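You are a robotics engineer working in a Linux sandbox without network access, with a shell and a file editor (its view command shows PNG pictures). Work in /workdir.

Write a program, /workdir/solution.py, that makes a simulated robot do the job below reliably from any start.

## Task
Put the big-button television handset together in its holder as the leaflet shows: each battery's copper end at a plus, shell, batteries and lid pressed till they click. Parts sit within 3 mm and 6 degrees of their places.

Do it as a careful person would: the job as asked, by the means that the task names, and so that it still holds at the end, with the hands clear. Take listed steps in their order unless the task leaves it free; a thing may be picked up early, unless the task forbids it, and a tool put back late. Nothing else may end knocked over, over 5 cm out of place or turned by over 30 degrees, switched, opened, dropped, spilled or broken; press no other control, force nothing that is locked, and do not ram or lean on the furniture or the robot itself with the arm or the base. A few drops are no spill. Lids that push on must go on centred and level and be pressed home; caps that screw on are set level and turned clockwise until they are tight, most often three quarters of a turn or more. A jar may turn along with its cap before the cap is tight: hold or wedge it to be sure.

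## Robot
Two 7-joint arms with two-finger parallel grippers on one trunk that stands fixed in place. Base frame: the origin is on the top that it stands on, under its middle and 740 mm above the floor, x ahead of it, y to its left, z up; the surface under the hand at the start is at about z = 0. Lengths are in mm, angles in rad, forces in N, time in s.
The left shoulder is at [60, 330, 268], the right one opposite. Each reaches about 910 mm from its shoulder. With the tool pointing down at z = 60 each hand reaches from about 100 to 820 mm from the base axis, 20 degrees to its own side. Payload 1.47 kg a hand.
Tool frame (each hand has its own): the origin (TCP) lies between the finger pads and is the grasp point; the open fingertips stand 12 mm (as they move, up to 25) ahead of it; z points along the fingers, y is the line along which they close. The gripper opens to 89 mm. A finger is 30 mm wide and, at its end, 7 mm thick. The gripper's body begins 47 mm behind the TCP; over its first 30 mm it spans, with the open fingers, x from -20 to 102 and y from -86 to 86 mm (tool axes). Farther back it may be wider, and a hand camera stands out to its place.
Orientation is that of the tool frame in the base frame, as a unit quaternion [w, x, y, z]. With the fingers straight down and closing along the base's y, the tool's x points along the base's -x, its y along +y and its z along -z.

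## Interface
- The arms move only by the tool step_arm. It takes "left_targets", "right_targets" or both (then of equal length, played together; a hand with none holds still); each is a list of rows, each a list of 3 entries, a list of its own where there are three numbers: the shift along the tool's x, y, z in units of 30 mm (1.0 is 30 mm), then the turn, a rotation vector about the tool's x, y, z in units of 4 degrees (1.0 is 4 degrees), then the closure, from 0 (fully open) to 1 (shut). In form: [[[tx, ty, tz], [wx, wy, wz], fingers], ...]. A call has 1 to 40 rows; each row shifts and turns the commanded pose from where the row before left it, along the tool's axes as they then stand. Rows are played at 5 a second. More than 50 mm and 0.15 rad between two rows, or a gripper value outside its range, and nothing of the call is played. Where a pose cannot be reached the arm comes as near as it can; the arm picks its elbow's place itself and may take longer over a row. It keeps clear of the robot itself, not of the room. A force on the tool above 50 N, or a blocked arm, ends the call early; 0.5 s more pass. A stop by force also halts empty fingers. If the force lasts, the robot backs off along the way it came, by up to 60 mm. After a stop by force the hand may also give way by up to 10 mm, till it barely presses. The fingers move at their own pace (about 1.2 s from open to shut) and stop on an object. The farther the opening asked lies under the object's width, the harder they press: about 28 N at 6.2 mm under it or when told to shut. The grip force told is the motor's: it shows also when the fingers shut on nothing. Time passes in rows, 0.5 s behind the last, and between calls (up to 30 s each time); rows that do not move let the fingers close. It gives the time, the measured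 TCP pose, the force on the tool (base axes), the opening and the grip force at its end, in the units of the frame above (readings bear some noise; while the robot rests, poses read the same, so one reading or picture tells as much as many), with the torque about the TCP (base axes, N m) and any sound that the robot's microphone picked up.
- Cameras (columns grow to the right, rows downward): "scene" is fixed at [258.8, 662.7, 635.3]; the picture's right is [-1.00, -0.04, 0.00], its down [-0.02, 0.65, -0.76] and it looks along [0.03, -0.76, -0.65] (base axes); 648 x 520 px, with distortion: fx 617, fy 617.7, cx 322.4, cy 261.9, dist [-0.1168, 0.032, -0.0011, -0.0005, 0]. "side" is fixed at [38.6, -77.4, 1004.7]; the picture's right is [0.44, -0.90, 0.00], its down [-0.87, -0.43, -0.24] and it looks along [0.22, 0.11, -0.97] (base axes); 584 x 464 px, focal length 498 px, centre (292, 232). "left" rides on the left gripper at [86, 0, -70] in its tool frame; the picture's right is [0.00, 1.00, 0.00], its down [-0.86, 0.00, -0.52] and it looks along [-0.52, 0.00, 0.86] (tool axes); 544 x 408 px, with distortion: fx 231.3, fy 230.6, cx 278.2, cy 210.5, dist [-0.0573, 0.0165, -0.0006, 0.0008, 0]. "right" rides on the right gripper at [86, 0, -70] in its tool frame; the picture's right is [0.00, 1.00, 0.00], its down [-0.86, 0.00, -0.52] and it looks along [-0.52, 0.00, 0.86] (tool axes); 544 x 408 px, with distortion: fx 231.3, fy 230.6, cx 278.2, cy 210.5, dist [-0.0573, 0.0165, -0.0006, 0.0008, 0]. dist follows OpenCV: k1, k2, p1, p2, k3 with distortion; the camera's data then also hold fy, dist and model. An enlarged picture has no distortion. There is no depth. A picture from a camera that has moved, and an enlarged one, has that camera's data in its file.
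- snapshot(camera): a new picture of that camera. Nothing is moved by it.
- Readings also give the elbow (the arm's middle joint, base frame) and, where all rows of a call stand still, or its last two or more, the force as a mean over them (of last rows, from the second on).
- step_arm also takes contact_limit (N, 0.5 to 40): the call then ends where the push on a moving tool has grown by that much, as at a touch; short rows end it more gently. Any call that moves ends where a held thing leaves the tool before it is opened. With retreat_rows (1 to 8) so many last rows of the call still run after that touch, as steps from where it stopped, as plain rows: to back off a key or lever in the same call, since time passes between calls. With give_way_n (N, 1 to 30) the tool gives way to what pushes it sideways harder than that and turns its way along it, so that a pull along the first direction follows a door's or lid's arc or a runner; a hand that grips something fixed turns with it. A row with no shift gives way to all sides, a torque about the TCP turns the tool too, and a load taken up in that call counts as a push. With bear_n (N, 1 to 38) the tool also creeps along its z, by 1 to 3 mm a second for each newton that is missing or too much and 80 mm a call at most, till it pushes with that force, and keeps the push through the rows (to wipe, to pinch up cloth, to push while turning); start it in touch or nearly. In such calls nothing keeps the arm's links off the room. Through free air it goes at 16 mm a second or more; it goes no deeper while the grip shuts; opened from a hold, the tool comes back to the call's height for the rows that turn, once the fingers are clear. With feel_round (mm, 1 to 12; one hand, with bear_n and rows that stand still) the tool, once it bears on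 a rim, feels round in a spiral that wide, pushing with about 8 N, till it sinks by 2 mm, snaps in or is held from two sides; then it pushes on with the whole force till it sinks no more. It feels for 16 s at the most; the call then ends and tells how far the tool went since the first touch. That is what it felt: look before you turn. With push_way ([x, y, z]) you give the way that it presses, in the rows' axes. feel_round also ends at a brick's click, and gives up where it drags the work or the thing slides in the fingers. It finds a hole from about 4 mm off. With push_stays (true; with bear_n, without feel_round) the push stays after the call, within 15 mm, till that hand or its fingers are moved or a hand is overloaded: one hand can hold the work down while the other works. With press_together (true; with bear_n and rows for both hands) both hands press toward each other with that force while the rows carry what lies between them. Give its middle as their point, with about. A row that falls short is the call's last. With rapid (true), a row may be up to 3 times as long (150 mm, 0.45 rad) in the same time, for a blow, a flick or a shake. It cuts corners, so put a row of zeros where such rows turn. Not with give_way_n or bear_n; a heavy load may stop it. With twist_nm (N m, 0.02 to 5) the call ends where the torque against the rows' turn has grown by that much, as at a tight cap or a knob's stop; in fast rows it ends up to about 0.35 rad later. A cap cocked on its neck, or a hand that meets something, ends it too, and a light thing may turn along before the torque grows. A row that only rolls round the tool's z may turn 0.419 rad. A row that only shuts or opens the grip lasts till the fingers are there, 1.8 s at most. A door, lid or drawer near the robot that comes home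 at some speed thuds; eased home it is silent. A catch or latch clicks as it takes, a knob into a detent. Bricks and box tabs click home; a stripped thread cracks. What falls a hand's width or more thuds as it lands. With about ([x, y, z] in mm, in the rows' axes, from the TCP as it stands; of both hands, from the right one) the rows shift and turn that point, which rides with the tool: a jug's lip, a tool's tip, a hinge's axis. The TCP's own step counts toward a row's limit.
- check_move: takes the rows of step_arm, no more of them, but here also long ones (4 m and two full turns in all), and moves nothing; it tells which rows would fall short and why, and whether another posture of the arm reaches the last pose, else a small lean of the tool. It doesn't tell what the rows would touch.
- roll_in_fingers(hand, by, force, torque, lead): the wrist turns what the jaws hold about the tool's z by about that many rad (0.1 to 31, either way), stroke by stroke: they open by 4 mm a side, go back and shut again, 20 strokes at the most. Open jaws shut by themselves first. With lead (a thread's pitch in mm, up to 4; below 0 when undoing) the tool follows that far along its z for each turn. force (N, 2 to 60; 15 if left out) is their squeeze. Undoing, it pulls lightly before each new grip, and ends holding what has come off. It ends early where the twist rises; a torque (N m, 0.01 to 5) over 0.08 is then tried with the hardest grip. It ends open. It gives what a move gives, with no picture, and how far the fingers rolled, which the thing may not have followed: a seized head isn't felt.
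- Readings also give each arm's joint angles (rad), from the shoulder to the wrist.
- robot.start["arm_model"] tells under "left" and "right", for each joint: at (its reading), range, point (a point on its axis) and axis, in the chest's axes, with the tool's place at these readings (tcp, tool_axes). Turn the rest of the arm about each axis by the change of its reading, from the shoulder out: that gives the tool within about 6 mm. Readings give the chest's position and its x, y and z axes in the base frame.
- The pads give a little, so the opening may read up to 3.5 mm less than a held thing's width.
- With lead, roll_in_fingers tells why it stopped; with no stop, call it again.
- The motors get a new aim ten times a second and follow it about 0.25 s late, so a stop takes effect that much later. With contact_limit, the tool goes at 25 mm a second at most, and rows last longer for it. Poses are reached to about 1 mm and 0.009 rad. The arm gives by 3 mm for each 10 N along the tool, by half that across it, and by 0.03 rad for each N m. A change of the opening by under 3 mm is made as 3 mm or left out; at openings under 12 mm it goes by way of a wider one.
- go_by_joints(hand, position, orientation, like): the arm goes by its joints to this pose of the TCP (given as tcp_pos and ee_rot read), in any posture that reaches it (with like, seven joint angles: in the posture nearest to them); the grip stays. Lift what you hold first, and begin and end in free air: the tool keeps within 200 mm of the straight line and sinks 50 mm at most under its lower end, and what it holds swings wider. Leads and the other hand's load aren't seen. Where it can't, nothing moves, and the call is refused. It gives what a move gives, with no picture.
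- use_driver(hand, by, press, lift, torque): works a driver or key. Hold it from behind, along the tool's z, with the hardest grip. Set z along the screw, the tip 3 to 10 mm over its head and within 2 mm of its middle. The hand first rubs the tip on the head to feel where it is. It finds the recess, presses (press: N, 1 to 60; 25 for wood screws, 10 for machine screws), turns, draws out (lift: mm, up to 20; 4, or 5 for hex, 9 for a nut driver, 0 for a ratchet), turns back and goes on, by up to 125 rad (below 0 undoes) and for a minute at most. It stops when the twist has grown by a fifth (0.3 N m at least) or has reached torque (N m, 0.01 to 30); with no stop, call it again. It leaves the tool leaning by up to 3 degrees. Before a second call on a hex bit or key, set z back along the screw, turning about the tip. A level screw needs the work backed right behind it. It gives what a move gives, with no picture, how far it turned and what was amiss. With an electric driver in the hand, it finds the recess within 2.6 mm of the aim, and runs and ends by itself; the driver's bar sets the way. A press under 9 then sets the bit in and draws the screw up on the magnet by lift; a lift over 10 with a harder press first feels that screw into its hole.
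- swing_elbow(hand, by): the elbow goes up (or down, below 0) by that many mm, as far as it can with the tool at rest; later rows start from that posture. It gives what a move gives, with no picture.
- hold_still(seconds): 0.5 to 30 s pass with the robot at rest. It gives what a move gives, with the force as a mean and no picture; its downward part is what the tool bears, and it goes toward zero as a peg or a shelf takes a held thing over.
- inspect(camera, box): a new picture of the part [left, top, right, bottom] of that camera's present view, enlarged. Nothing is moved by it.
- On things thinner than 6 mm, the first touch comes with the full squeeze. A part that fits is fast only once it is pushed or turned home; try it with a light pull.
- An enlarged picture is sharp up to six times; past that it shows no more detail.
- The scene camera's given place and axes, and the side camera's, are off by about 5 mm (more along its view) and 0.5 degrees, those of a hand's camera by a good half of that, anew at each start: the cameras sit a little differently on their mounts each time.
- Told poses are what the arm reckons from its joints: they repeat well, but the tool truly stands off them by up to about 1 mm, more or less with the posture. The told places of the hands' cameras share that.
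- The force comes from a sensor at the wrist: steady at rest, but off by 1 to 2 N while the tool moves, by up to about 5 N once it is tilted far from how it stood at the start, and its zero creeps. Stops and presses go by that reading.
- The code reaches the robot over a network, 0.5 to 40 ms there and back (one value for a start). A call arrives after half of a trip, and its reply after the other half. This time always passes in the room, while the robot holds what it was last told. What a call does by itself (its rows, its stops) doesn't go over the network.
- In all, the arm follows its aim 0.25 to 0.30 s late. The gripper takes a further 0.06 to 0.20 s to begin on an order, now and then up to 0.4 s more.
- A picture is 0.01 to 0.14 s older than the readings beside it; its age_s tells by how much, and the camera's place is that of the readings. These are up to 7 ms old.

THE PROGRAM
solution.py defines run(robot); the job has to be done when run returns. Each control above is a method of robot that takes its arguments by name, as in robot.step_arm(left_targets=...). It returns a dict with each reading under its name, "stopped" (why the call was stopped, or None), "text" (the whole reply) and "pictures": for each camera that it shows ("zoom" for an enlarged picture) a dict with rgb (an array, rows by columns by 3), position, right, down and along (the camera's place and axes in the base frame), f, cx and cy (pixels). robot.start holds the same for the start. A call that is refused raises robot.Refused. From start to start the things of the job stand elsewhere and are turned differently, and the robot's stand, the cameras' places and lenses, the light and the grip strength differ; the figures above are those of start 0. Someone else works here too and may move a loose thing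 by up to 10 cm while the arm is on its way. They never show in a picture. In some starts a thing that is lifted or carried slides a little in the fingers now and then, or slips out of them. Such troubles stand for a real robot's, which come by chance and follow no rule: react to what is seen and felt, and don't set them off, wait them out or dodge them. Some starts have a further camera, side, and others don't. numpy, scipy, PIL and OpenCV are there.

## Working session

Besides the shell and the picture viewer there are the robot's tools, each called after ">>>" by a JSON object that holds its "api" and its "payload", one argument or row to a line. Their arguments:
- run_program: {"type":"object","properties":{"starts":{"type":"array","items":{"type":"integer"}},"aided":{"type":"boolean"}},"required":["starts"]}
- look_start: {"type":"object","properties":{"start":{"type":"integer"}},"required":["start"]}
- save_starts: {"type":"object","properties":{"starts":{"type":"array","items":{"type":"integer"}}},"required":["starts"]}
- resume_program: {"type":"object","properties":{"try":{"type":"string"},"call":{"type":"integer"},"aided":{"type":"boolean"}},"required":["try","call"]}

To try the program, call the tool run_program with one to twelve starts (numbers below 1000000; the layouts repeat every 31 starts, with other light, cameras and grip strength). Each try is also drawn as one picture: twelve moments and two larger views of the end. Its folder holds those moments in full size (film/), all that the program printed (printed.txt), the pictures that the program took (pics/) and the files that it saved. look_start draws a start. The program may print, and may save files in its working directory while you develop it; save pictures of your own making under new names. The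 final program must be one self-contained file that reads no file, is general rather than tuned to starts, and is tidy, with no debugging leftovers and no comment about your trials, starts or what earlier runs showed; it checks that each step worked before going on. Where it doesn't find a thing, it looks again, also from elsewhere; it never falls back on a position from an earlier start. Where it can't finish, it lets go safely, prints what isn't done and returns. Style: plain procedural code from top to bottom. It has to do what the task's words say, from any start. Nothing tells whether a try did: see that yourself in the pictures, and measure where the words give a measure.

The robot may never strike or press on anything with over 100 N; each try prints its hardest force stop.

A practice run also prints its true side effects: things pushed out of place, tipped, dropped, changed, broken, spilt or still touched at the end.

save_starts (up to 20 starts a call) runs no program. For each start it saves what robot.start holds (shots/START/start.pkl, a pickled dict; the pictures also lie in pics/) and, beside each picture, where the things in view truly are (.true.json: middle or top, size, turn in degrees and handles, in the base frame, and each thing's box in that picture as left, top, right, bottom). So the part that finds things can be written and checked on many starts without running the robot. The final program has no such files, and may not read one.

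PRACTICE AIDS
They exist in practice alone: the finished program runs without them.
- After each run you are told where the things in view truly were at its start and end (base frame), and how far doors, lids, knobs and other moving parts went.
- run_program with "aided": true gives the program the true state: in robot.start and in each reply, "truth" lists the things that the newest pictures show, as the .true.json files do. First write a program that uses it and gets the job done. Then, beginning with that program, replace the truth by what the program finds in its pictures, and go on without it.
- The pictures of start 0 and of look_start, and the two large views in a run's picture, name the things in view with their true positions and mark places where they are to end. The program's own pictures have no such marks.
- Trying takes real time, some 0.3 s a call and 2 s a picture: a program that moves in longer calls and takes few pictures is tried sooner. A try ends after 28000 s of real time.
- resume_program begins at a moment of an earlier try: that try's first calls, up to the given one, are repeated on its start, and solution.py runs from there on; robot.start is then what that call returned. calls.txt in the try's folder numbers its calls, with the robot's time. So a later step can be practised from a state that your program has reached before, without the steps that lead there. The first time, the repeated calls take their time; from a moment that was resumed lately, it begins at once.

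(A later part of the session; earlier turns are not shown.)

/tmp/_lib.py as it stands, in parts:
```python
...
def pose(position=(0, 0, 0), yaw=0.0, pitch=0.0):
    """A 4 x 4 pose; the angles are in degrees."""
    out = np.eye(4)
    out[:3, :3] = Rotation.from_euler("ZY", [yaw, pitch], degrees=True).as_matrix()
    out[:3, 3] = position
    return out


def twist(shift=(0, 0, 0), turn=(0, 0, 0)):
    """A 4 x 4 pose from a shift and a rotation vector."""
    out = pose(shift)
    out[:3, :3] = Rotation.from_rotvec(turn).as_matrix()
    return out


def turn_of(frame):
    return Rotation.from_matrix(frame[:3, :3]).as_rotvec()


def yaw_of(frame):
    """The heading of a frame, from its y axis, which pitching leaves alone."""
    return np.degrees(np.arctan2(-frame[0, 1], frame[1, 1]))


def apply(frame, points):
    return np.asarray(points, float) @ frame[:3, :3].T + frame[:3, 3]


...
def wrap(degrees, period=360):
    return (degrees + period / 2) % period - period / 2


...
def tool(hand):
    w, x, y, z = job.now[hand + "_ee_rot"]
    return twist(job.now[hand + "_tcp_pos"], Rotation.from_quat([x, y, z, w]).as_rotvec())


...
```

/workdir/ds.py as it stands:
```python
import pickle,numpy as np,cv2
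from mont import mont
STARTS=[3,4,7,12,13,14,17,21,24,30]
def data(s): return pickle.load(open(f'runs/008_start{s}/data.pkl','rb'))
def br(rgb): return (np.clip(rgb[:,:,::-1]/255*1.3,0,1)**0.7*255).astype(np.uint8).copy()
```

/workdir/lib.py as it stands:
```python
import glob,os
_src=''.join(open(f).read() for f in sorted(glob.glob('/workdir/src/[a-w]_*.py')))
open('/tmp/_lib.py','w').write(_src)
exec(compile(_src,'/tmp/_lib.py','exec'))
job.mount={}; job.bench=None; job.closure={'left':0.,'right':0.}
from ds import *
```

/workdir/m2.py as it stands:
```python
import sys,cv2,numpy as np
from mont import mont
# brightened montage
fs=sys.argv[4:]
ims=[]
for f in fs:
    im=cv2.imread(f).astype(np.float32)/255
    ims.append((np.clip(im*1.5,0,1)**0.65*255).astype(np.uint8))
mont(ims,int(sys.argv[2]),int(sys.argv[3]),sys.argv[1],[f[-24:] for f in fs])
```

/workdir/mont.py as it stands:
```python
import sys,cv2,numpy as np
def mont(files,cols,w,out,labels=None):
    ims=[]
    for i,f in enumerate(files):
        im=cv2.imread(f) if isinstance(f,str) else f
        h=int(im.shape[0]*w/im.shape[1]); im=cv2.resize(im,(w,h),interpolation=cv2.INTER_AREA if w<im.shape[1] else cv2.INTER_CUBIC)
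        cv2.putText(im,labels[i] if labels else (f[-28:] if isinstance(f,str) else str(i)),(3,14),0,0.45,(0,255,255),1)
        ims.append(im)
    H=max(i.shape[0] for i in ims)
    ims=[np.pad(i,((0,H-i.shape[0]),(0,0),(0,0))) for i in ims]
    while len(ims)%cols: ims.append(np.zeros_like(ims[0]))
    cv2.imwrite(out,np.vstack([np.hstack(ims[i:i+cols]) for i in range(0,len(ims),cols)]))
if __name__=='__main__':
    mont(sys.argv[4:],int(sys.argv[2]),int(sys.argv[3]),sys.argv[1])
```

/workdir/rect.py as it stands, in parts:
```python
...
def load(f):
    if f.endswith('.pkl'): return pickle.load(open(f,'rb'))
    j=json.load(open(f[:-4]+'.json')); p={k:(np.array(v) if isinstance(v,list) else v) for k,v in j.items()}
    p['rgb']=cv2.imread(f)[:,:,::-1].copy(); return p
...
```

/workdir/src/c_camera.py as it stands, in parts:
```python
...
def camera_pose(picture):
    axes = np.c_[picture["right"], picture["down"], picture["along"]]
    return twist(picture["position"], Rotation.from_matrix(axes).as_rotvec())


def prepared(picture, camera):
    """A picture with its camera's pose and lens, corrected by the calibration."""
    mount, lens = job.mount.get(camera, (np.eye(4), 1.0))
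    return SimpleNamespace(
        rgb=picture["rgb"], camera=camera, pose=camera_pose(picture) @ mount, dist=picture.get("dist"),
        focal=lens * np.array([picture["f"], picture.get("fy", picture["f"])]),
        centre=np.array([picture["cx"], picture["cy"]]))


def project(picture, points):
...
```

View /workdir/v/a.png

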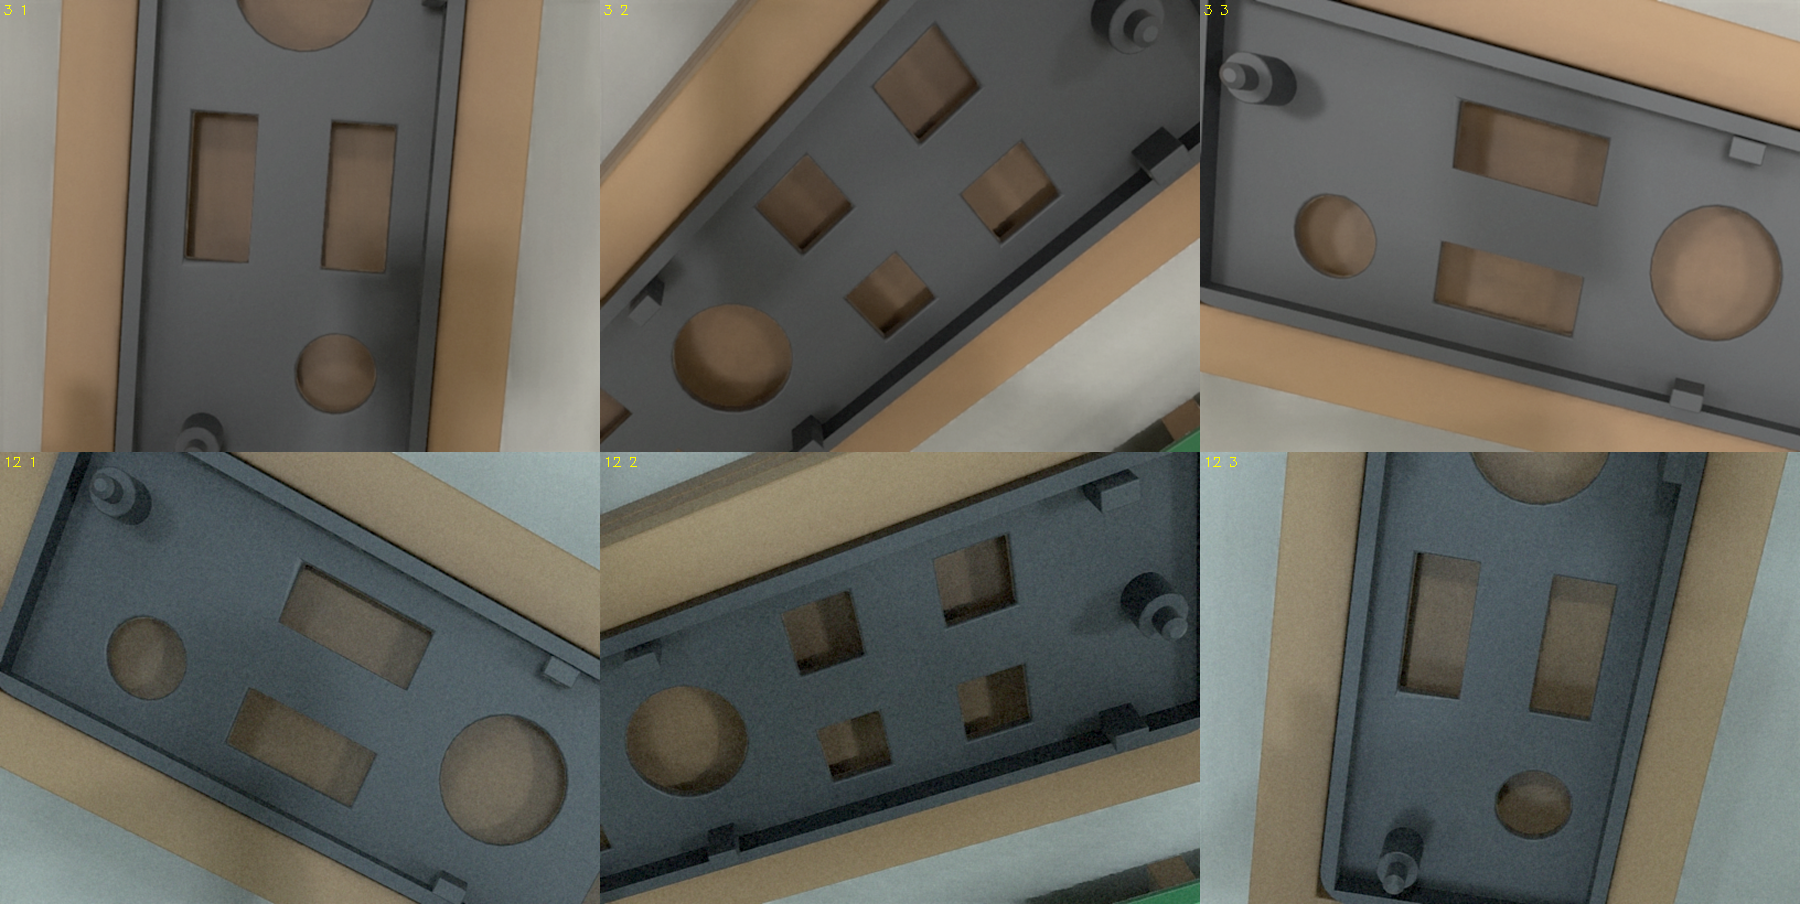

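```bash
cd /workdir && cat > src/a_head.py <<'EOF'
from types import SimpleNamespace

import cv2
import numpy as np
from numpy.linalg import inv, norm
from scipy.optimize import least_squares
from scipy.spatial.transform import Rotation

SIDE = {"left": 1, "right": -1}
SHOULDER = {"left": np.array([60.0, 330.0]), "right": np.array([60.0, -330.0])}
CAMERA = np.array([86.0, 0.0, -70.0])
HAND_CORNERS = np.array([(115, 25, -50), (115, -25, -50), (115, 0, -90), (20, 65, -47), (20, -65, -47),
                         (-45, 0, -100), (-60, 0, -200), (0, 60, -200), (0, -60, -200), (60, 0, -200)])
job = SimpleNamespace()
EOF
cat > src/bb_models.py <<'EOF'

# ---------------------------------------------------------------- what the things look like
# A model is a list of convex prisms. A prism's tint is the change of colour on crossing its edge inwards.

DARK, LIGHT = (-0.58, -0.58, -0.58), (0.58, 0.58, 0.58)
WOOD, GREY, TEAL, GREEN = (1, 0, -1), (-1, 0, 1), (-1, 0.6, 0.4), (-1, 1, 0)


def prism(corners, top, height=0.0, tint=(0, 0, 0), axes=np.eye(4)):
    return SimpleNamespace(corners=np.array(corners, float), top=top, bottom=top - height, tint=tint, axes=axes)


def oblong(length, width, x=0.0, y=0.0, radius=0.0):
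    corners = []
    for quarter, (i, j) in enumerate([(1, 1), (-1, 1), (-1, -1), (1, -1)]):
        for angle in np.pi / 2 * (quarter + np.linspace(0, 1, 6 if radius else 1)):
            corners.append((x + i * (length / 2 - radius) + radius * np.cos(angle),
                            y + j * (width / 2 - radius) + radius * np.sin(angle)))
    return corners


def disc(diameter, x=0.0, y=0.0):
    return [(x + diameter / 2 * np.cos(a), y + diameter / 2 * np.sin(a)) for a in np.arange(28) * np.pi / 14]


def button(cap, flange, stem):
    return [prism(cap, 6, 6), prism(flange, 7.3, 1.3), prism(stem, 15.2, 7.9), prism(disc(5.35), 15.2, tint=DARK)]


SQUARE = button(oblong(12, 12), oblong(16, 16), oblong(8, 8))
ROCKER = button(oblong(26, 11), oblong(30, 15), oblong(14, 8))
ROUND = button(disc(14), disc(18), oblong(8, 8))
BIG = button(disc(24), disc(28), oblong(12, 12))
BOARD = [prism(oblong(184, 48), 1.6, tint=GREEN), prism(oblong(20, 16, -2), 10.6, 9),
         prism(disc(5, 86, -13), 1.6), prism(disc(5, -86), 1.6),
         *[prism(disc(3.3, 75.4, 5.9 * k), 1.6, tint=LIGHT) for k in range(-3, 4)]]
BACK = [prism(oblong(196, 56, radius=7), 20, 20), prism(oblong(50, 30, 40), 20, tint=LIGHT),
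        prism(oblong(47, 39, -49.5), 20)]
BATTERY = [prism(disc(10.5), 11, 33, TEAL, pose(pitch=90)), prism(disc(10.5), 22, 11, WOOD, pose(pitch=90))]
LID = [prism(oblong(55, 45), 2.5, 2.5)]
HOLES = [prism(outline, 16.9, tint=WOOD) for outline in (
    disc(15, 73, 11), oblong(27, 12, 40, 12.5), oblong(27, 12, 40, -12.5), disc(25, 2),
    *[oblong(13, 13, x, y) for x in (-58, -30) for y in (-12.5, 12.5)])]
RIM = [prism(oblong(190, 3, 0, y), 23, 6) for y in (-26.5, 26.5)] + [
    prism(oblong(3, 50, x), 23, 6) for x in (-96.5, 96.5)]
POSTS = [prism(disc(size, x, y), top, height) for x, y in ((86, -13), (-86, 0))
         for size, top, height in ((8, 27, 10), (4, 32, 5))]
FRONT = HOLES + RIM + POSTS
EOF
cat > src/d_fit.py <<'EOF'

# ---------------------------------------------------------------- fitting models to pictures

def hidden(points, eye, model):
    """Which points a prism of the model hides from the eye; all in the model's frame."""
    out = np.zeros(len(points), bool)
    for solid in model:
        if solid.top > solid.bottom:
            start, end = apply(inv(solid.axes), points), apply(inv(solid.axes), eye)
            sides = np.roll(solid.corners, -1, 0) - solid.corners
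            sides = sides[:, ::-1] * (1, -1) / norm(sides, axis=1)[:, None]
            faces = np.vstack([np.c_[sides, np.zeros(len(sides))], (0, 0, 1), (0, 0, -1)])
            limits = np.r_[(sides * solid.corners).sum(1), solid.top, -solid.bottom] - 0.15
            slope = (end - start) @ faces.T + 1e-9
            crossing = (limits - start @ faces.T) / slope
            out |= np.where(slope < 0, crossing, 0).max(1) < np.where(slope > 0, crossing, 1).min(1)
    return out


def prism_edges(solid, eye):
    """Rows of point, outward normal across the line of sight and tint along the edges of a prism."""
    eye = apply(inv(solid.axes), eye)
    low, high = [np.c_[solid.corners, np.full(len(solid.corners), z)] for z in (solid.bottom, solid.top)]
    starts, ends = high, np.roll(high, -1, 0)
    if solid.top > solid.bottom:
        facing = np.cross(ends - high, eye - high)[:, 2] < 0
        upright = (facing != np.roll(facing, 1)) | (len(high) == 4)
        starts, ends = np.vstack([starts, low, low[upright]]), np.vstack([ends, np.roll(low, -1, 0), high[upright]])
    lengths = norm(ends - starts, axis=1)
    counts = np.ceil(np.minimum(lengths / 1.4, 2.2 * np.sqrt(lengths))).astype(int)
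    parts = np.concatenate([(np.arange(count) + 1) / (count + 1) for count in counts])
    along = np.repeat(ends - starts, counts, 0)
    points = np.repeat(starts, counts, 0) + parts[:, None] * along
    normals = np.cross(points - eye, along)
    outward = np.where((normals * (points - (low + high).mean(0) / 2)).sum(1) < 0, -1, 1)
    normals *= (outward / norm(normals, axis=1))[:, None]
    return np.c_[apply(solid.axes, points), normals @ solid.axes[:3, :3].T, np.tile(solid.tint, (len(points), 1))]


def visible_edges(picture, model, frame):
    eye = apply(inv(frame), picture.pose[:3, 3])
    edges = np.vstack([prism_edges(solid, eye) for solid in model])
    pixels = project(picture, apply(frame, edges[:, :3]))
    edges = edges[((pixels > 5) & (pixels < np.array(picture.rgb.shape[1::-1]) - 6)).all(1)]
    for other, place in [(model, frame), *picture.in_front]:
        points = apply(inv(place) @ frame, edges[:, :3])
        edges = edges[~hidden(points, apply(inv(place), picture.pose[:3, 3]), other)]
    return edges[:, :3], edges[:, 3:6], edges[:, 6:]


def sample(image, pixels):
    flat = pixels.reshape(len(pixels), -1, 2).astype(np.float32)
    return cv2.remap(image, flat, None, cv2.INTER_LINEAR, borderMode=cv2.BORDER_REPLICATE).reshape(
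        *pixels.shape[:-1], 3)


def contrast(change, tints):
    """The strength of edges from the change of colour across them (edge, trial, colour)."""
    tinted = np.maximum((change * tints[:, None]).sum(2), 0)
    return np.where(tints.any(1)[:, None], tinted, norm(change, axis=2))


def pixel_size(picture, frame):
    return norm(frame[:3, 3] - picture.pose[:3, 3]) / picture.focal[0]


def search(picture, model, frames, span):
    """Of the frames, each shifted level by up to span mm, the one whose edges the picture shows best."""
    ticks = np.linspace(-span, span, 17)
    shifts = np.stack(np.meshgrid(ticks, ticks, [0]), -1).reshape(-1, 3)
    blur = max(span / 14 / pixel_size(picture, frames[0]), 1)
    image = cv2.GaussianBlur(picture.rgb.astype(np.float32), (0, 0), blur)
    best, most = frames[0], 0
    for frame in frames:
        points, normals, tints = visible_edges(picture, model, frame)
        if len(points) > 10:
            some = slice(None, None, len(points) // 150 + 1)
            points, normals = apply(frame, points[some]), normals[some] @ frame[:3, :3].T
            across = project(picture, points + 0.1 * normals) - project(picture, points)
            across *= (blur / norm(across, axis=1))[:, None]
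            pixels = project(picture, points[:, None] + shifts)
            change = sample(image, pixels - across[:, None]) - sample(image, pixels + across[:, None])
            strength = contrast(change, tints[some])
            scores = (strength / (strength + 10)).mean(0)
            if scores.max() > most:
                best, most = pose(shifts[scores.argmax()]) @ frame, scores.max()
    return best


def edge_offsets(picture, model, frame, reach):
    """For each edge point: how a twist of the frame moves it, and how far off the picture shows it (or nan)."""
    points, normals, tints = visible_edges(picture, model, frame)
    if len(points) == 0:
        return np.zeros((0, 7))
    pixels = project(picture, apply(frame, points))
    across = (project(picture, apply(frame, points + 0.01 * normals)) - pixels) * 100
    scale = norm(across, axis=1)
    across /= scale[:, None]
    count = int(np.clip(reach * np.median(scale), 3, 50))
    ticks = np.arange(-count - 1, count + 2)
    strips = (pixels[:, None, None] + ticks[:, None, None] * across[:, None, None]
              + np.arange(-2, 3)[:, None] * (across[:, ::-1] * (1, -1))[:, None, None])
    colours = sample(picture.smooth, strips).mean(2)
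    strength = contrast(colours[:, :-2] - colours[:, 2:], tints)
    peaks = (strength[:, 1:-1] >= np.maximum(strength[:, :-2], strength[:, 2:])) & (strength[:, 1:-1] > picture.grain)
    index = (peaks * np.sqrt(strength[:, 1:-1]) * np.exp(-(ticks[2:-2] / count) ** 2)).argmax(1)
    before, peak, after = [strength[np.arange(len(points)), index + k] for k in range(3)]
    offsets = ticks[index + 2] + (after - before) / np.maximum(2 * (2 * peak - before - after), 1e-6)
    return np.c_[normals, np.cross(points, normals), np.where(peaks.any(1), offsets / scale, np.nan)]


def fit(pictures, model, frame, freedom, reach=1.5):
    """Moves the frame till the model's edges lie on those in the pictures; gives it and the share that do.

    freedom is how far it may be off along (mm) and about (degrees) its own axes."""
    stiffness = (np.array(freedom) * np.repeat([1, np.pi / 180], 3)) ** -2.0
    close = max(0.25, 1.2 * max(pixel_size(picture, frame) for picture in pictures))
    moved = np.zeros(6)
    for within in np.geomspace(max(reach, 2 * close), 2 * close, 6):
        edges = np.vstack([edge_offsets(picture, model, frame, within) for picture in pictures])
        seen = edges[~np.isnan(edges[:, 6])]
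        if len(seen) < 20:
            return frame, 0.0
        levers, offsets, step = seen[:, :6], seen[:, 6], np.zeros(6)
        for spread in within * np.array([0.7, 0.5, 0.35, 0.35]):
            weights = (1 + ((offsets - levers @ step) / spread) ** 2) ** -2 / spread ** 2 / 4
            step = np.linalg.solve(levers.T * weights @ levers + np.diag(stiffness),
                                   levers.T * weights @ offsets - stiffness * moved)
        frame, moved = frame @ twist(step[:3], step[3:]), moved + step
    return frame, (abs(offsets - levers @ step) < close).sum() / len(edges)
EOF
python - <<'EOF'
import re
s=open('/workdir/src/c_camera.py').read()
s=s.replace('''    return SimpleNamespace(
        rgb=picture["rgb"], camera=camera, pose=camera_pose(picture) @ mount, dist=picture.get("dist"),
        focal=lens * np.array([picture["f"], picture.get("fy", picture["f"])]),
        centre=np.array([picture["cx"], picture["cy"]]))
''','''    smooth = cv2.GaussianBlur(picture["rgb"].astype(np.float32), (0, 0), 1.0)
    return SimpleNamespace(
        rgb=picture["rgb"], smooth=smooth, grain=1.5 + 1.5 * np.median(norm(smooth[2:] - smooth[:-2], axis=2)),
        camera=camera, pose=camera_pose(picture) @ mount, dist=picture.get("dist"), in_front=in_front(camera),
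        focal=lens * np.array([picture["f"], picture.get("fy", picture["f"])]),
        centre=np.array([picture["cx"], picture["cy"]]))
''')
s=s.replace('''def prepared(picture, camera):''','''def tip_length(opening):
    """How far the fingertips stand ahead of the TCP."""
    return np.interp(opening, (27, 45, 62, 89), (25.3, 23.4, 20.6, 12.2))


def in_front(camera):
    """The fingers that stand in a hand camera's view, as a list of model and frame."""
    if camera not in SIDE:
        return []
    gap = job.now[camera + "_opening"]
    tip = tip_length(gap)
    fingers = [prism(oblong(33, thickness, 0, side * (gap + thickness) / 2), tip - back, 40)
               for side in (-1, 1) for thickness, back in ((8, -0.5), (14, 7), (40, 35))]
    return [(fingers + [prism(oblong(70, 170), -40, 60)], tool(camera))]


def prepared(picture, camera):''')
open('/workdir/src/c_camera.py','w').write(s)
EOF
cat >> lib.py <<'EOF'
def up(p,toolpose=None,opening=88.7,mount=None):
    """upgrade a dataset picture"""
    q=SimpleNamespace(**vars(p)); q.smooth=cv2.GaussianBlur(q.rgb.astype(np.float32),(0,0),1.0)
    q.grain=1.5+1.5*np.median(norm(q.smooth[2:]-q.smooth[:-2],axis=2)); q.in_front=[]
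    if toolpose is not None:
        x,y,z,w=Rotation.from_matrix(toolpose[:3,:3]).as_quat()
        job.now={q.camera+'_opening':opening,q.camera+'_ee_rot':[w,x,y,z],q.camera+'_tcp_pos':toolpose[:3,3]}
        q.in_front=in_front(q.camera)
    if mount is not None: q.pose=q.pose@mount[0]; q.focal=q.focal*mount[1]
    return q
def drawfit(p,model,frame,im=None,crop=None,z=2):
    im=cv2.resize(br(p.rgb),None,fx=z,fy=z,interpolation=cv2.INTER_CUBIC) if im is None else im
    pts,_,_=visible_edges(p,model,frame)
    for u in (project(p,apply(frame,pts))+.5)*z-.5: cv2.circle(im,tuple(np.round(u*4).astype(int).tolist()),4,(0,255,255),-1,cv2.LINE_AA,2)
    if crop:
        c=(project(p,frame[:3,3]+[0,0,7])*z).astype(int); r=int(crop/pixel_size(p,frame)*z/2)
        im=cv2.getRectSubPix(im,(2*r,2*r),(float(c[0]),float(c[1])))
    return im
np.set_printoptions(precision=2,suppress=True,linewidth=170)
EOF
cat > t8.py <<'EOF'
from lib import *
import time
M={'square button':(SQUARE,90,0),'rocker button':(ROCKER,180,0),'round button':(ROUND,90,0),'big round button':(BIG,90,0),'circuit board':(BOARD,360,12),'handset back shell':(BACK,360,0),'battery lid':(LID,180,19.5),'copper-ended battery':(BATTERY,360,8)}
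ims=[];lab=[];R={}
rng=np.random.default_rng(0)
for s in STARTS:
    T,B,out=data(s)
    for o in out:
        if o[0]!='zoom': continue
        t=o[1]; p=up(o[2],o[3]); m,per,z=M[t['name']]; c=np.array(t['centre'][:2])
        t0=time.time()
        yaws=np.arange(0,per,10) if 'button' in t['name'] else [t['yaw']+d+e for d in range(0,per,180) for e in (-7,-4,-1,2,5)]
        f=search(p,m,[pose((*c,z),y) for y in yaws],9)
        fr=(5,5,4,.01,15,10) if 'ended' in t['name'] else (5,5,2,.3,.3,10)
        f,sc=fit([p],m,f,fr,2)
        R.setdefault(t['name'],[]).append([sc,*(f[:2,3]-c),f[2,3],wrap(yaw_of(f)-t['yaw'],per),time.time()-t0,p.grain,s])
        ims.append((sc,drawfit(p,m,f,crop=max(t['size'])*1.3+5),f'{s} {sc:.2f}'))
for k,v in R.items(): v=np.array(v); print(k,len(v),'\n',np.percentile(v,[0,10,50,100],axis=0))
ims.sort(key=lambda a:a[0]); mont([i[1] for i in ims[:24]],6,300,'v/a.png',[i[2] for i in ims[:24]])
EOF
python t8.py
```

```text
Traceback (most recent call last):
  File "/workdir/t8.py", line 3, in <module>
    M={'square button':(SQUARE,90,0),'rocker button':(ROCKER,180,0),'round button':(ROUND,90,0),'big round button':(BIG,90,0),'circuit board':(BOARD,360,12),'handset back shell':(BACK,360,0),'battery lid':(LID,180,19.5),'copper-ended battery':(BATTERY,360,8)}
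                        ^^^^^^
NameError: name 'SQUARE' is not defined
```

View /workdir/v/a.png

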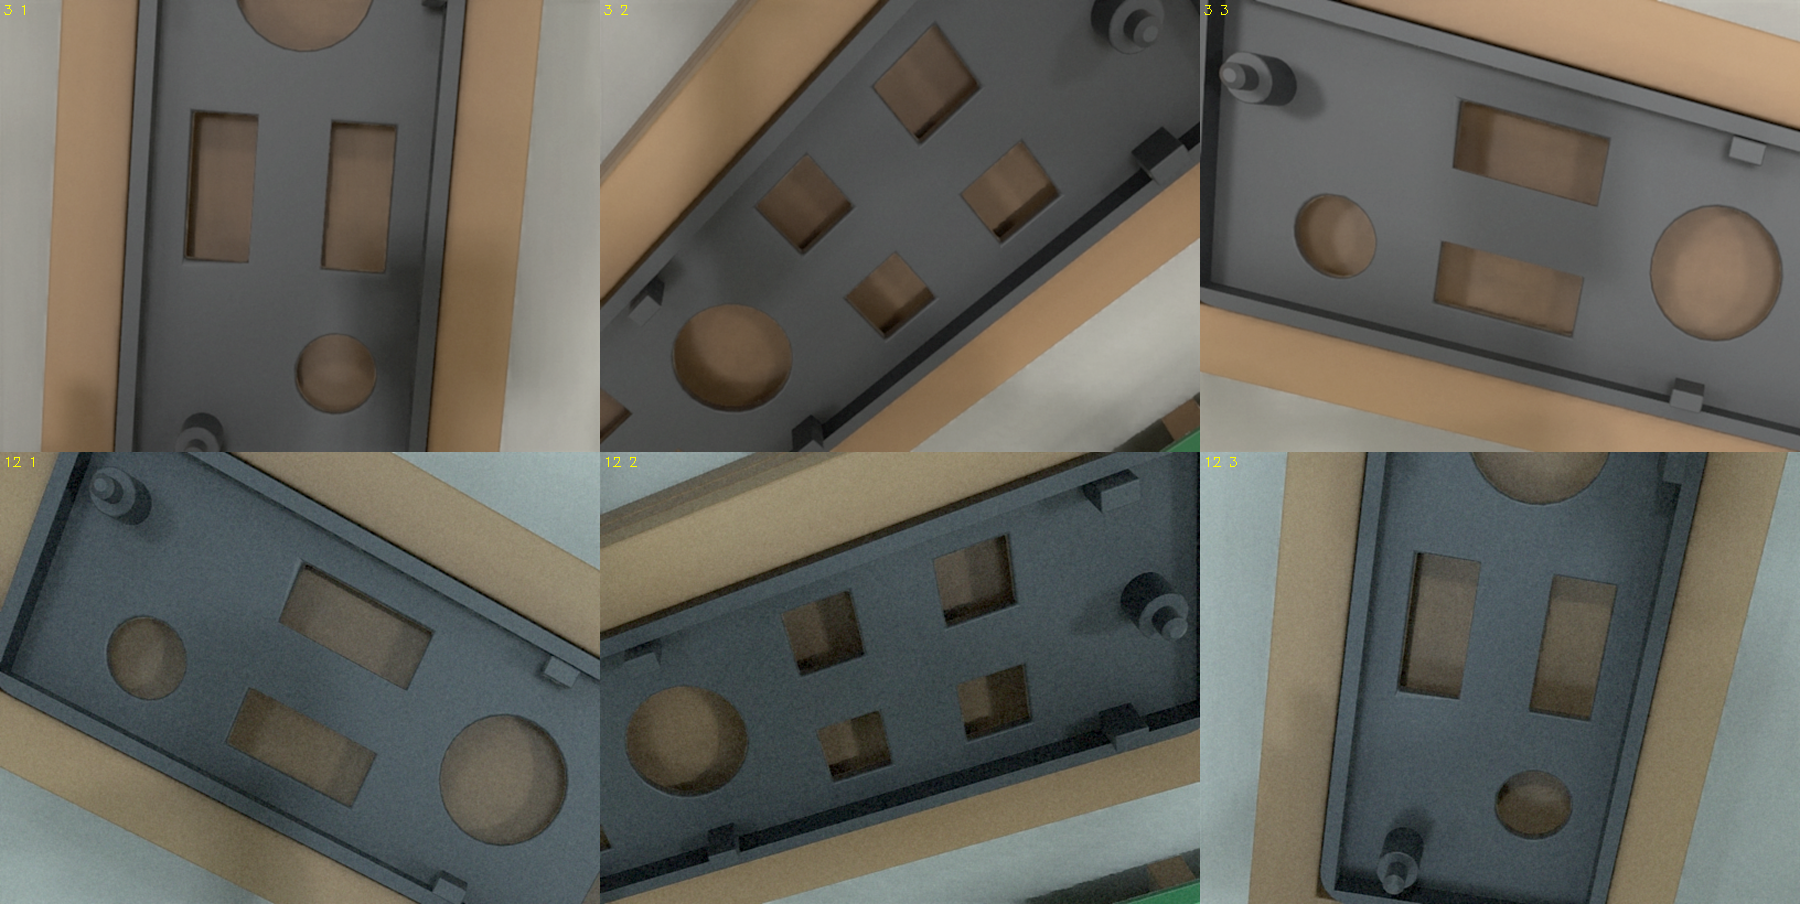

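```bash
cd /workdir && sed -i "s#\[a-w\]_\*.py#[a-w]*_*.py#" lib.py && python t8.py
```

```text
rocker button 20 
 [[ 0.74 -4.01 -2.29 -1.19 -1.3   0.1   2.34  3.  ]
 [ 0.76 -1.41 -1.68 -0.69 -0.63  0.12  2.47  3.9 ]
 [ 0.84  0.99  0.26  0.47 -0.13  0.12  2.79 13.5 ]
 [ 0.93  3.9   2.    1.25  1.04  0.16  3.95 30.  ]]
big round button 10 
 [[ 0.81 -3.05 -1.96 -2.99 -0.61  0.08  2.4   3.  ]
 [ 0.83 -0.93 -1.56 -1.33 -0.58  0.09  2.42  3.9 ]
 [ 0.87  0.88  0.59  0.46 -0.02  0.09  2.86 13.5 ]
 [ 0.94  2.46  1.82  3.12  0.66  0.11  3.86 30.  ]]
square button 40 
 [[ 0.75 -3.8  -4.   -1.02 -1.22  0.06  2.27  3.  ]
 [ 0.81 -3.3  -2.09 -0.46 -0.87  0.07  2.38  3.9 ]
 [ 0.87  0.82  0.21  0.5  -0.08  0.07  2.83 13.5 ]
 [ 0.93  4.08  4.79  1.8   1.44  0.11  4.03 30.  ]]
handset back shell 10 
 [[ 0.59 -3.3  -3.46 -3.33 -0.82  0.07  2.66  3.  ]
 [ 0.69 -1.51 -2.8  -2.21 -0.7   0.08  2.78  3.9 ]
 [ 0.95 -0.12 -0.71  0.17 -0.12  0.09  3.25 13.5 ]
 [ 0.99  2.54  1.65  7.16  0.27  0.1   4.2  30.  ]]
copper-ended battery 20 
 [[  0.37  -4.05 -10.56   3.08  -9.97   0.08   2.42   3.  ]
 [  0.42  -3.2   -7.07   4.32  -1.62   0.08   2.57   3.9 ]
 [  0.64   0.07  -2.96   6.78   0.04   0.08   2.91  13.5 ]
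 [  0.84   3.94   3.78   8.89   5.95   0.1    4.19  30.  ]]
round button 10 
 [[ 0.77 -2.72 -2.6  -1.68 -2.14  0.07  2.38  3.  ]
 [ 0.8  -0.57 -1.73 -0.8  -1.4   0.08  2.39  3.9 ]
 [ 0.83  0.53 -0.03  0.38  0.1   0.08  2.86 13.5 ]
 [ 0.9   2.83  3.3   2.24 10.71  0.13  4.5  30.  ]]
circuit board 10 
 [[ 0.9  -3.25 -3.88  5.85 -0.66  0.11  3.56  3.  ]
 [ 0.91 -1.18 -2.53  7.69 -0.53  0.11  3.74  3.9 ]
 [ 0.95  0.01 -0.48 12.3  -0.13  0.12  4.05 13.5 ]
 [ 0.98  2.08  0.88 19.05  0.67  0.14  5.22 30.  ]]
battery lid 10 
 [[ 0.63 -2.93 -7.75 16.54 -1.04  0.04  2.58  3.  ]
 [ 0.67 -2.53 -4.39 17.74 -0.83  0.04  2.61  3.9 ]
 [ 0.82 -0.39 -1.04 19.43 -0.2   0.04  2.98 13.5 ]
 [ 1.    2.1   1.97 21.99  0.3   0.05  4.12 30.  ]]
```

View /workdir/v/a.png

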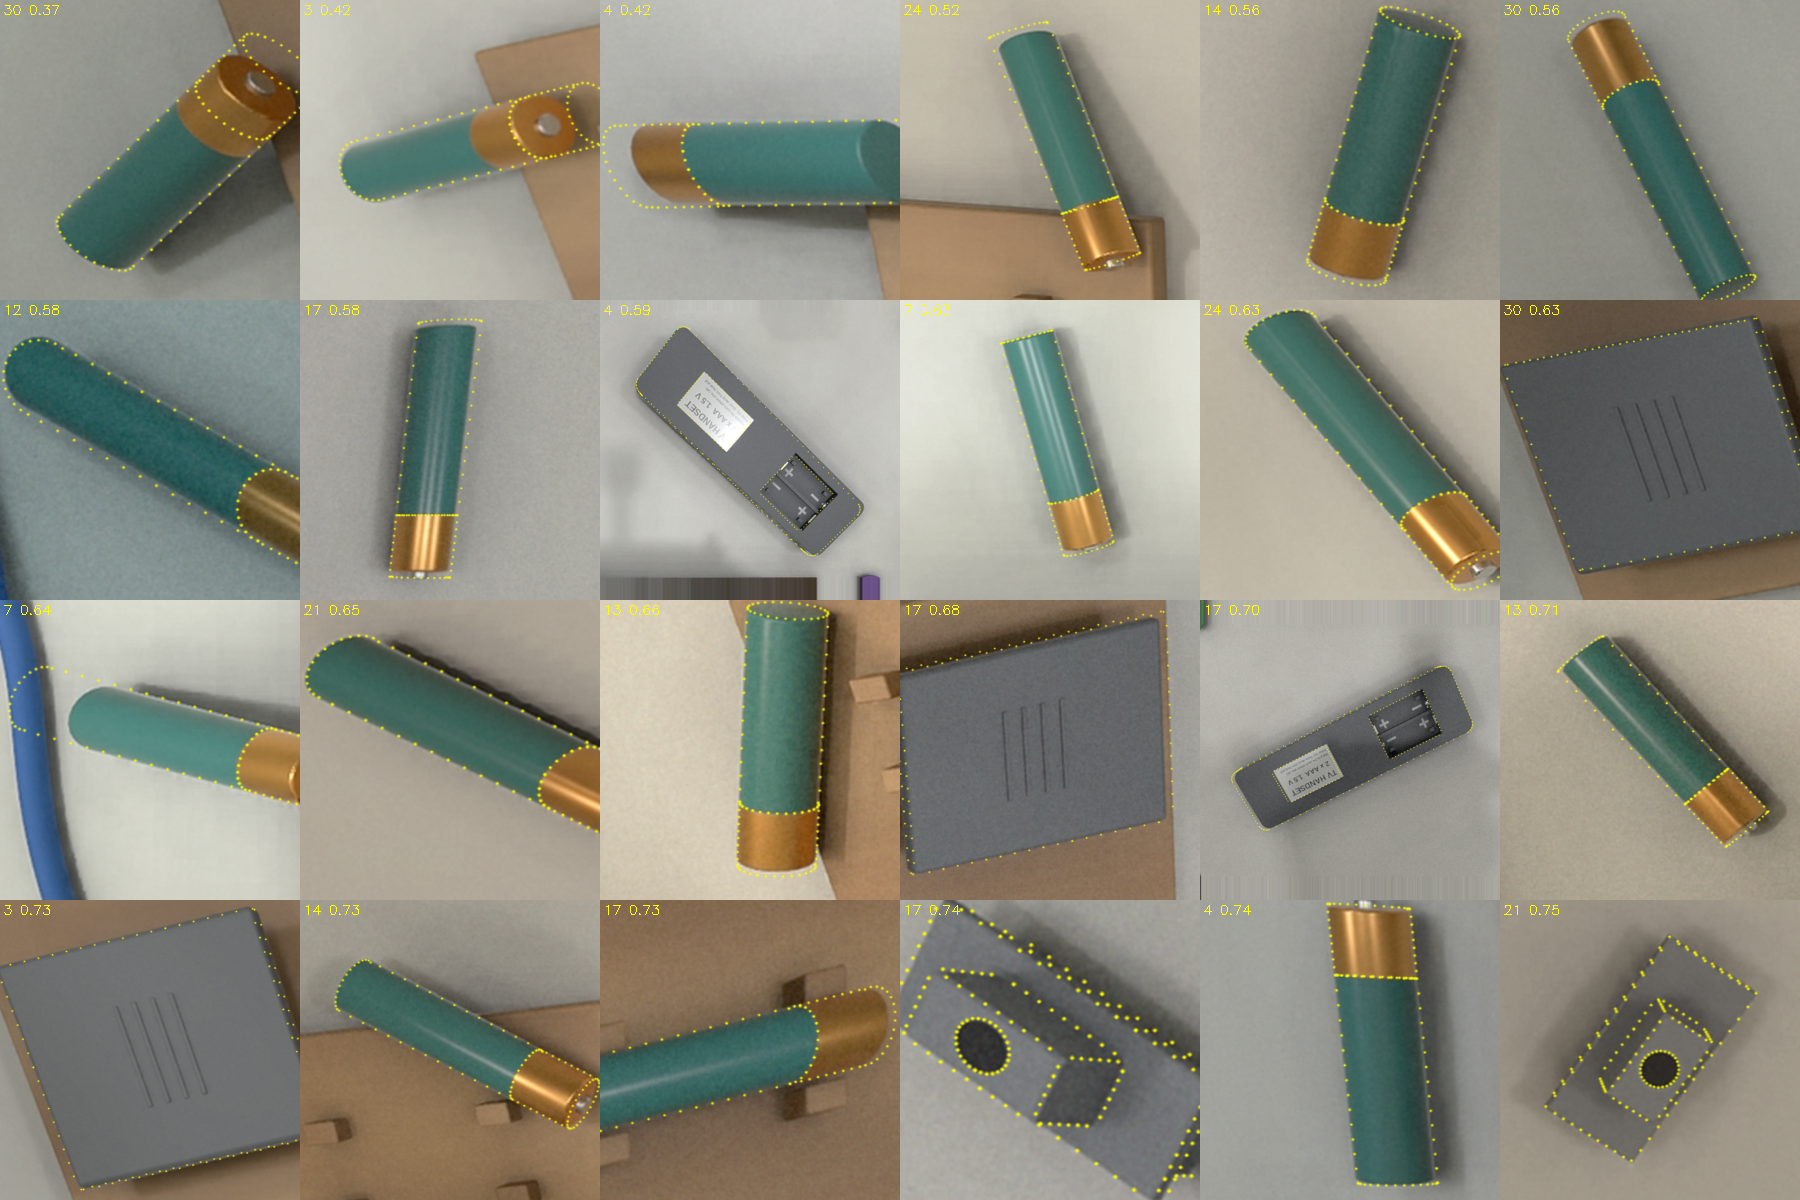

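```bash
cd /workdir && cat > t9.py <<'EOF'
from lib import *
def solve(shots,B):
    centre=pose((0,0,17))
    def misfit(x):
        mount,shell=twist(x[:3],np.radians(x[3:6])),B@pose(x[7:10],x[10])@centre
        out=[x/(3,3,3,.4,.4,.4,.5,50,50,.7,50)]
        for camera,frame in shots:
            seen=inv(camera)@frame@centre; seen[2,3]*=1+x[6]/100
            e=inv(shell)@camera@mount@seen
            out.append(np.r_[e[:3,3]/.2,np.degrees(turn_of(e))/(.15,.15,.06)])
        return np.concatenate(out)
    r=least_squares(misfit,np.zeros(11)); x=r.x
    return twist(x[:3],np.radians(x[3:6])),1+x[6]/100,B@pose(x[7:10],x[10]),r.fun[11:].reshape(-1,6)*(.2,.2,.2,.15,.15,.06),x
MO={}
for s in STARTS:
    T,B,out=data(s); mount,lens=np.eye(4),1
    for it in range(2):
        shots=[];sc=[]
        for o in out:
            if o[0]!='cal': continue
            ps=[up(p,o[3],mount=(mount,lens)) for p in o[2][1:]]
            f=search(ps[0],HOLES,[B],8); f,a=fit(ps,HOLES,f,(5,5,5,1,1,2),2.5); shots.append((ps[0].pose,f)); sc.append(a)
        m,l,B,res,x=solve(shots,B); mount=mount@m; lens*=l
    print(s,np.array(sc),'mount',mount[:3,3],np.degrees(turn_of(mount)),round(lens,4),B[:3,3],round(yaw_of(B),2),'last',abs(x).max().round(2)); print('   ',abs(res).max(0))
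    MO[s]=(mount,lens,B)
pickle.dump(MO,open('mounts.pkl','wb'))
EOF
python t9.py
```

```text
3 [0.96 0.99 0.89 1.  ] mount [1.   0.5  2.38] [-0.26  0.07  0.39] 1.0002 [354.22 -39.98   0.89] -90.19 last 0.17
    [0.11 0.19 0.12 0.28 0.24 0.03]
4 [0.97 1.   0.92 1.  ] mount [ 2.43 -0.39  2.17] [ 0.18 -0.47  0.48] 1.0074 [355.23 -40.13   0.12] -90.38 last 0.4
    [0.18 0.16 0.61 0.17 0.1  0.08]
7 [1.   1.   0.98 0.99] mount [-1.94 -1.4   1.39] [0.01 0.08 0.78] 1.0062 [354.38 -40.53  -0.11] -90.56 last 0.31
    [0.14 0.28 0.14 0.26 0.14 0.06]
12 [1.   1.   0.91 0.99] mount [ 1.06  1.75 -2.84] [-0.28 -0.13  0.04] 0.998 [413.44 492.13   0.3 ] 44.72 last 0.17
    [0.14 0.14 0.12 0.25 0.14 0.04]
13 [0.74 0.91 0.58 0.93] mount [ 0.73  0.34 -2.97] [-0.04 -0.04  0.3 ] 1.0033 [304.8  -90.03   0.43] -90.45 last 0.42
    [0.09 0.12 0.37 0.45 0.35 0.04]
14 [0.87 0.95 0.78 0.99] mount [-1.51 -0.42 -0.77] [ 0.15 -0.03  0.2 ] 0.9944 [305.29 -90.2    0.33] -90.4 last 0.27
    [0.16 0.14 0.08 0.27 0.25 0.02]
17 [0.97 0.99 0.82 0.94] mount [ 0.7   0.54 -7.11] [-0.21  0.08 -0.27] 1.0015 [ 562.36 -343.42    0.2 ] -45.12 last 0.46
    [0.16 0.14 0.13 0.18 0.11 0.09]
21 [0. 0. 0. 0.] mount [-2.38 -9.03 21.39] [0.34 0.07 0.37] 0.9687 [295.86   4.7  -16.71] -90.28 last 10.36
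    [3.38 5.24 0.66 0.37 0.38 0.12]
24 [0.9  0.96 0.84 0.99] mount [-0.27 -1.   -1.48] [-0.07 -0.03  0.55] 0.9966 [355.05 -39.82   0.45] -90.4 last 0.18
    [0.14 0.09 0.08 0.34 0.27 0.02]
30 [0.92 0.95 0.87 1.  ] mount [ 3.96 -1.    6.63] [ 0.03 -0.06  0.18] 1.0029 [354.63 -40.28   0.3 ] -90.34 last 0.1
    [0.11 0.2  0.21 0.16 0.11 0.04]
```

```bash
cd /workdir && cat > t10.py <<'EOF'
from lib import *
MO=pickle.load(open('mounts.pkl','rb'))
def bat(d,L,c,t1=TEAL,t2=WOOD): return [prism(disc(d),L/2-c,L-c,t1,pose(pitch=90)),prism(disc(d),L/2,c,t2,pose(pitch=90))]
items=[];lids=[]
for s in STARTS:
    if s==21: continue
    T,B,out=data(s)
    for o in out:
        if o[0] in('zoom','bat') and 'ended' in o[1]['name']:
            t=o[1]; p=up(o[2],o[3],mount=MO[s][:2]); m=bat(10.5,43,10.5)
            f=search(p,m,[pose(t['centre'],t['yaw']+d+e,k) for d in(0,180) for e in(-4,0,4) for k in(-20,-10,0,10,20)],5)
            f,sc=fit([p],m,f,(5,5,1,.01,15,10),2); items.append((s,o[0],t,p,f,sc))
        if o[0]=='zoom' and 'lid' in o[1]['name']:
            t=o[1]; p=up(o[2],o[3],mount=MO[s][:2]); f=search(p,LID,[pose((*t['centre'][:2],19.5),t['yaw'])],5); lids.append((p,f))
for s,k,t,p,f,sc in items: print(s,k,round(sc,2),f[:3,3]-t['centre'],t['centre'][2],round(np.degrees(np.arcsin(f[2,0])),1),round(wrap(yaw_of(f)-t['yaw']),1))
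def ev(m): return np.mean([fit([p],m,f,(5,5,.3,.01,15,10),.8)[1] for s,k,t,p,f,sc in items])
for d in(9.9,10.1,10.3,10.5): print(d,[round(ev(bat(d,L,10.5)),2) for L in(42.4,42.8,43.2,43.6)])
print([round(ev(bat(10.3,43,c)),2) for c in(9.6,10,10.4,10.8)])
for h in(2,2.5,3):
  for top in(21.5,22,22.5): print(h,top,[[round(np.mean([fit([p],[prism(oblong(l,w),top-19.5,h)],f,(5,5,.3,.1,.1,5),1.5)[1] for p,f in lids]),2) for l in(54,54.5,55)] for w in(44,44.5,45)])
EOF
python t10.py 2>&1 | sed 's/np.float64//g'
```

```text
3 zoom 0.71 [-0.92 -2.17 -0.4 ] 12.0 18.5 -0.6
3 zoom 0.91 [-1.92 -1.89 -0.22] 5.0 -1.8 1.6
4 zoom 0.7 [-1.01  1.07  0.09] 11.0 -16.9 -0.4
4 zoom 0.83 [-0.68 -0.15 -0.33] 5.0 -3.8 2.4
4 bat 0.67 [-0.18  0.13 -0.14] 11.0 -12.7 0.9
7 zoom 0.61 [-0.99 -0.97  0.26] 5.0 3.9 0.7
7 zoom 0.69 [-1.74 -1.1  -0.45] 10.0 19.1 3.9
7 bat 0.86 [-0.91 -1.3  -1.  ] 10.0 12.9 -0.7
12 zoom 0.74 [ 1.22 -0.15 -0.25] 5.0 0.1 -1.0
12 zoom 0.67 [ 0.51 -0.01 -0.19] 13.0 2.7 -0.0
12 bat 0.66 [-0.48  0.77 -0.58] 13.0 1.7 -1.2
13 zoom 0.7 [-1.71 -1.6   0.06] 13.0 2.0 1.0
13 zoom 0.87 [-1.07 -1.59 -0.02] 5.0 -2.1 -1.8
14 zoom 0.82 [-1.53 -1.9  -0.29] 13.0 -1.6 -0.6
14 zoom 0.61 [-2.61 -0.56 -0.07] 5.0 1.7 0.6
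17 zoom 0.81 [ 0.45 -1.15 -0.02] 5.0 -0.2 -1.1
17 zoom 0.73 [ 0.55 -1.01 -0.26] 13.0 1.7 0.3
17 bat 0.58 [-0.47 -0.47 -0.57] 13.0 1.5 0.4
24 zoom 0.69 [-1.85 -1.4  -0.27] 10.0 11.9 -2.3
24 zoom 0.75 [-2.43 -1.34 -0.26] 5.0 -1.1 -1.0
24 bat 0.92 [-1.09 -1.12 -1.01] 10.0 12.7 -1.1
30 zoom 0.5 [-1.16  0.92 -0.06] 5.0 3.0 -1.6
30 zoom 0.71 [-1.91 -0.09 -0.66] 10.0 13.5 -0.7
30 bat 0.72 [-0.88  0.16 -0.88] 10.0 12.5 -0.9
9.9 [(0.75), (0.77), (0.81), (0.82)]
10.1 [(0.77), (0.79), (0.82), (0.82)]
10.3 [(0.74), (0.75), (0.78), (0.78)]
10.5 [(0.69), (0.7), (0.72), (0.71)]
[(0.72), (0.81), (0.79), (0.71)]
2 21.5 [[(0.72), (0.74), (0.73)], [(0.77), (0.77), (0.77)], [(0.83), (0.82), (0.82)]]
2 22 [[(0.78), (0.76), (0.75)], [(0.79), (0.76), (0.79)], [(0.85), (0.82), (0.82)]]
2 22.5 [[(0.79), (0.76), (0.76)], [(0.8), (0.77), (0.8)], [(0.83), (0.83), (0.83)]]
2.5 21.5 [[(0.71), (0.7), (0.73)], [(0.75), (0.76), (0.79)], [(0.81), (0.81), (0.84)]]
2.5 22 [[(0.74), (0.76), (0.77)], [(0.78), (0.81), (0.81)], [(0.8), (0.82), (0.83)]]
2.5 22.5 [[(0.78), (0.76), (0.76)], [(0.81), (0.78), (0.8)], [(0.82), (0.81), (0.82)]]
3 21.5 [[(0.71), (0.76), (0.8)], [(0.81), (0.83), (0.89)], [(0.82), (0.84), (0.88)]]
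3 22 [[(0.77), (0.79), (0.81)], [(0.82), (0.85), (0.86)], [(0.86), (0.86), (0.87)]]
3 22.5 [[(0.81), (0.82), (0.82)], [(0.83), (0.84), (0.83)], [(0.87), (0.87), (0.86)]]
```

```bash
cd /workdir && python m2.py v/a.png 3 600 runs/006_start0/lid0_0.png runs/006_start0/lid1_0.png runs/006_start0/lid2_0.png runs/006_start0/back0_0.png runs/006_start0/back1_0.png runs/006_start0/back2_0.png
```

```text
(no output)
```

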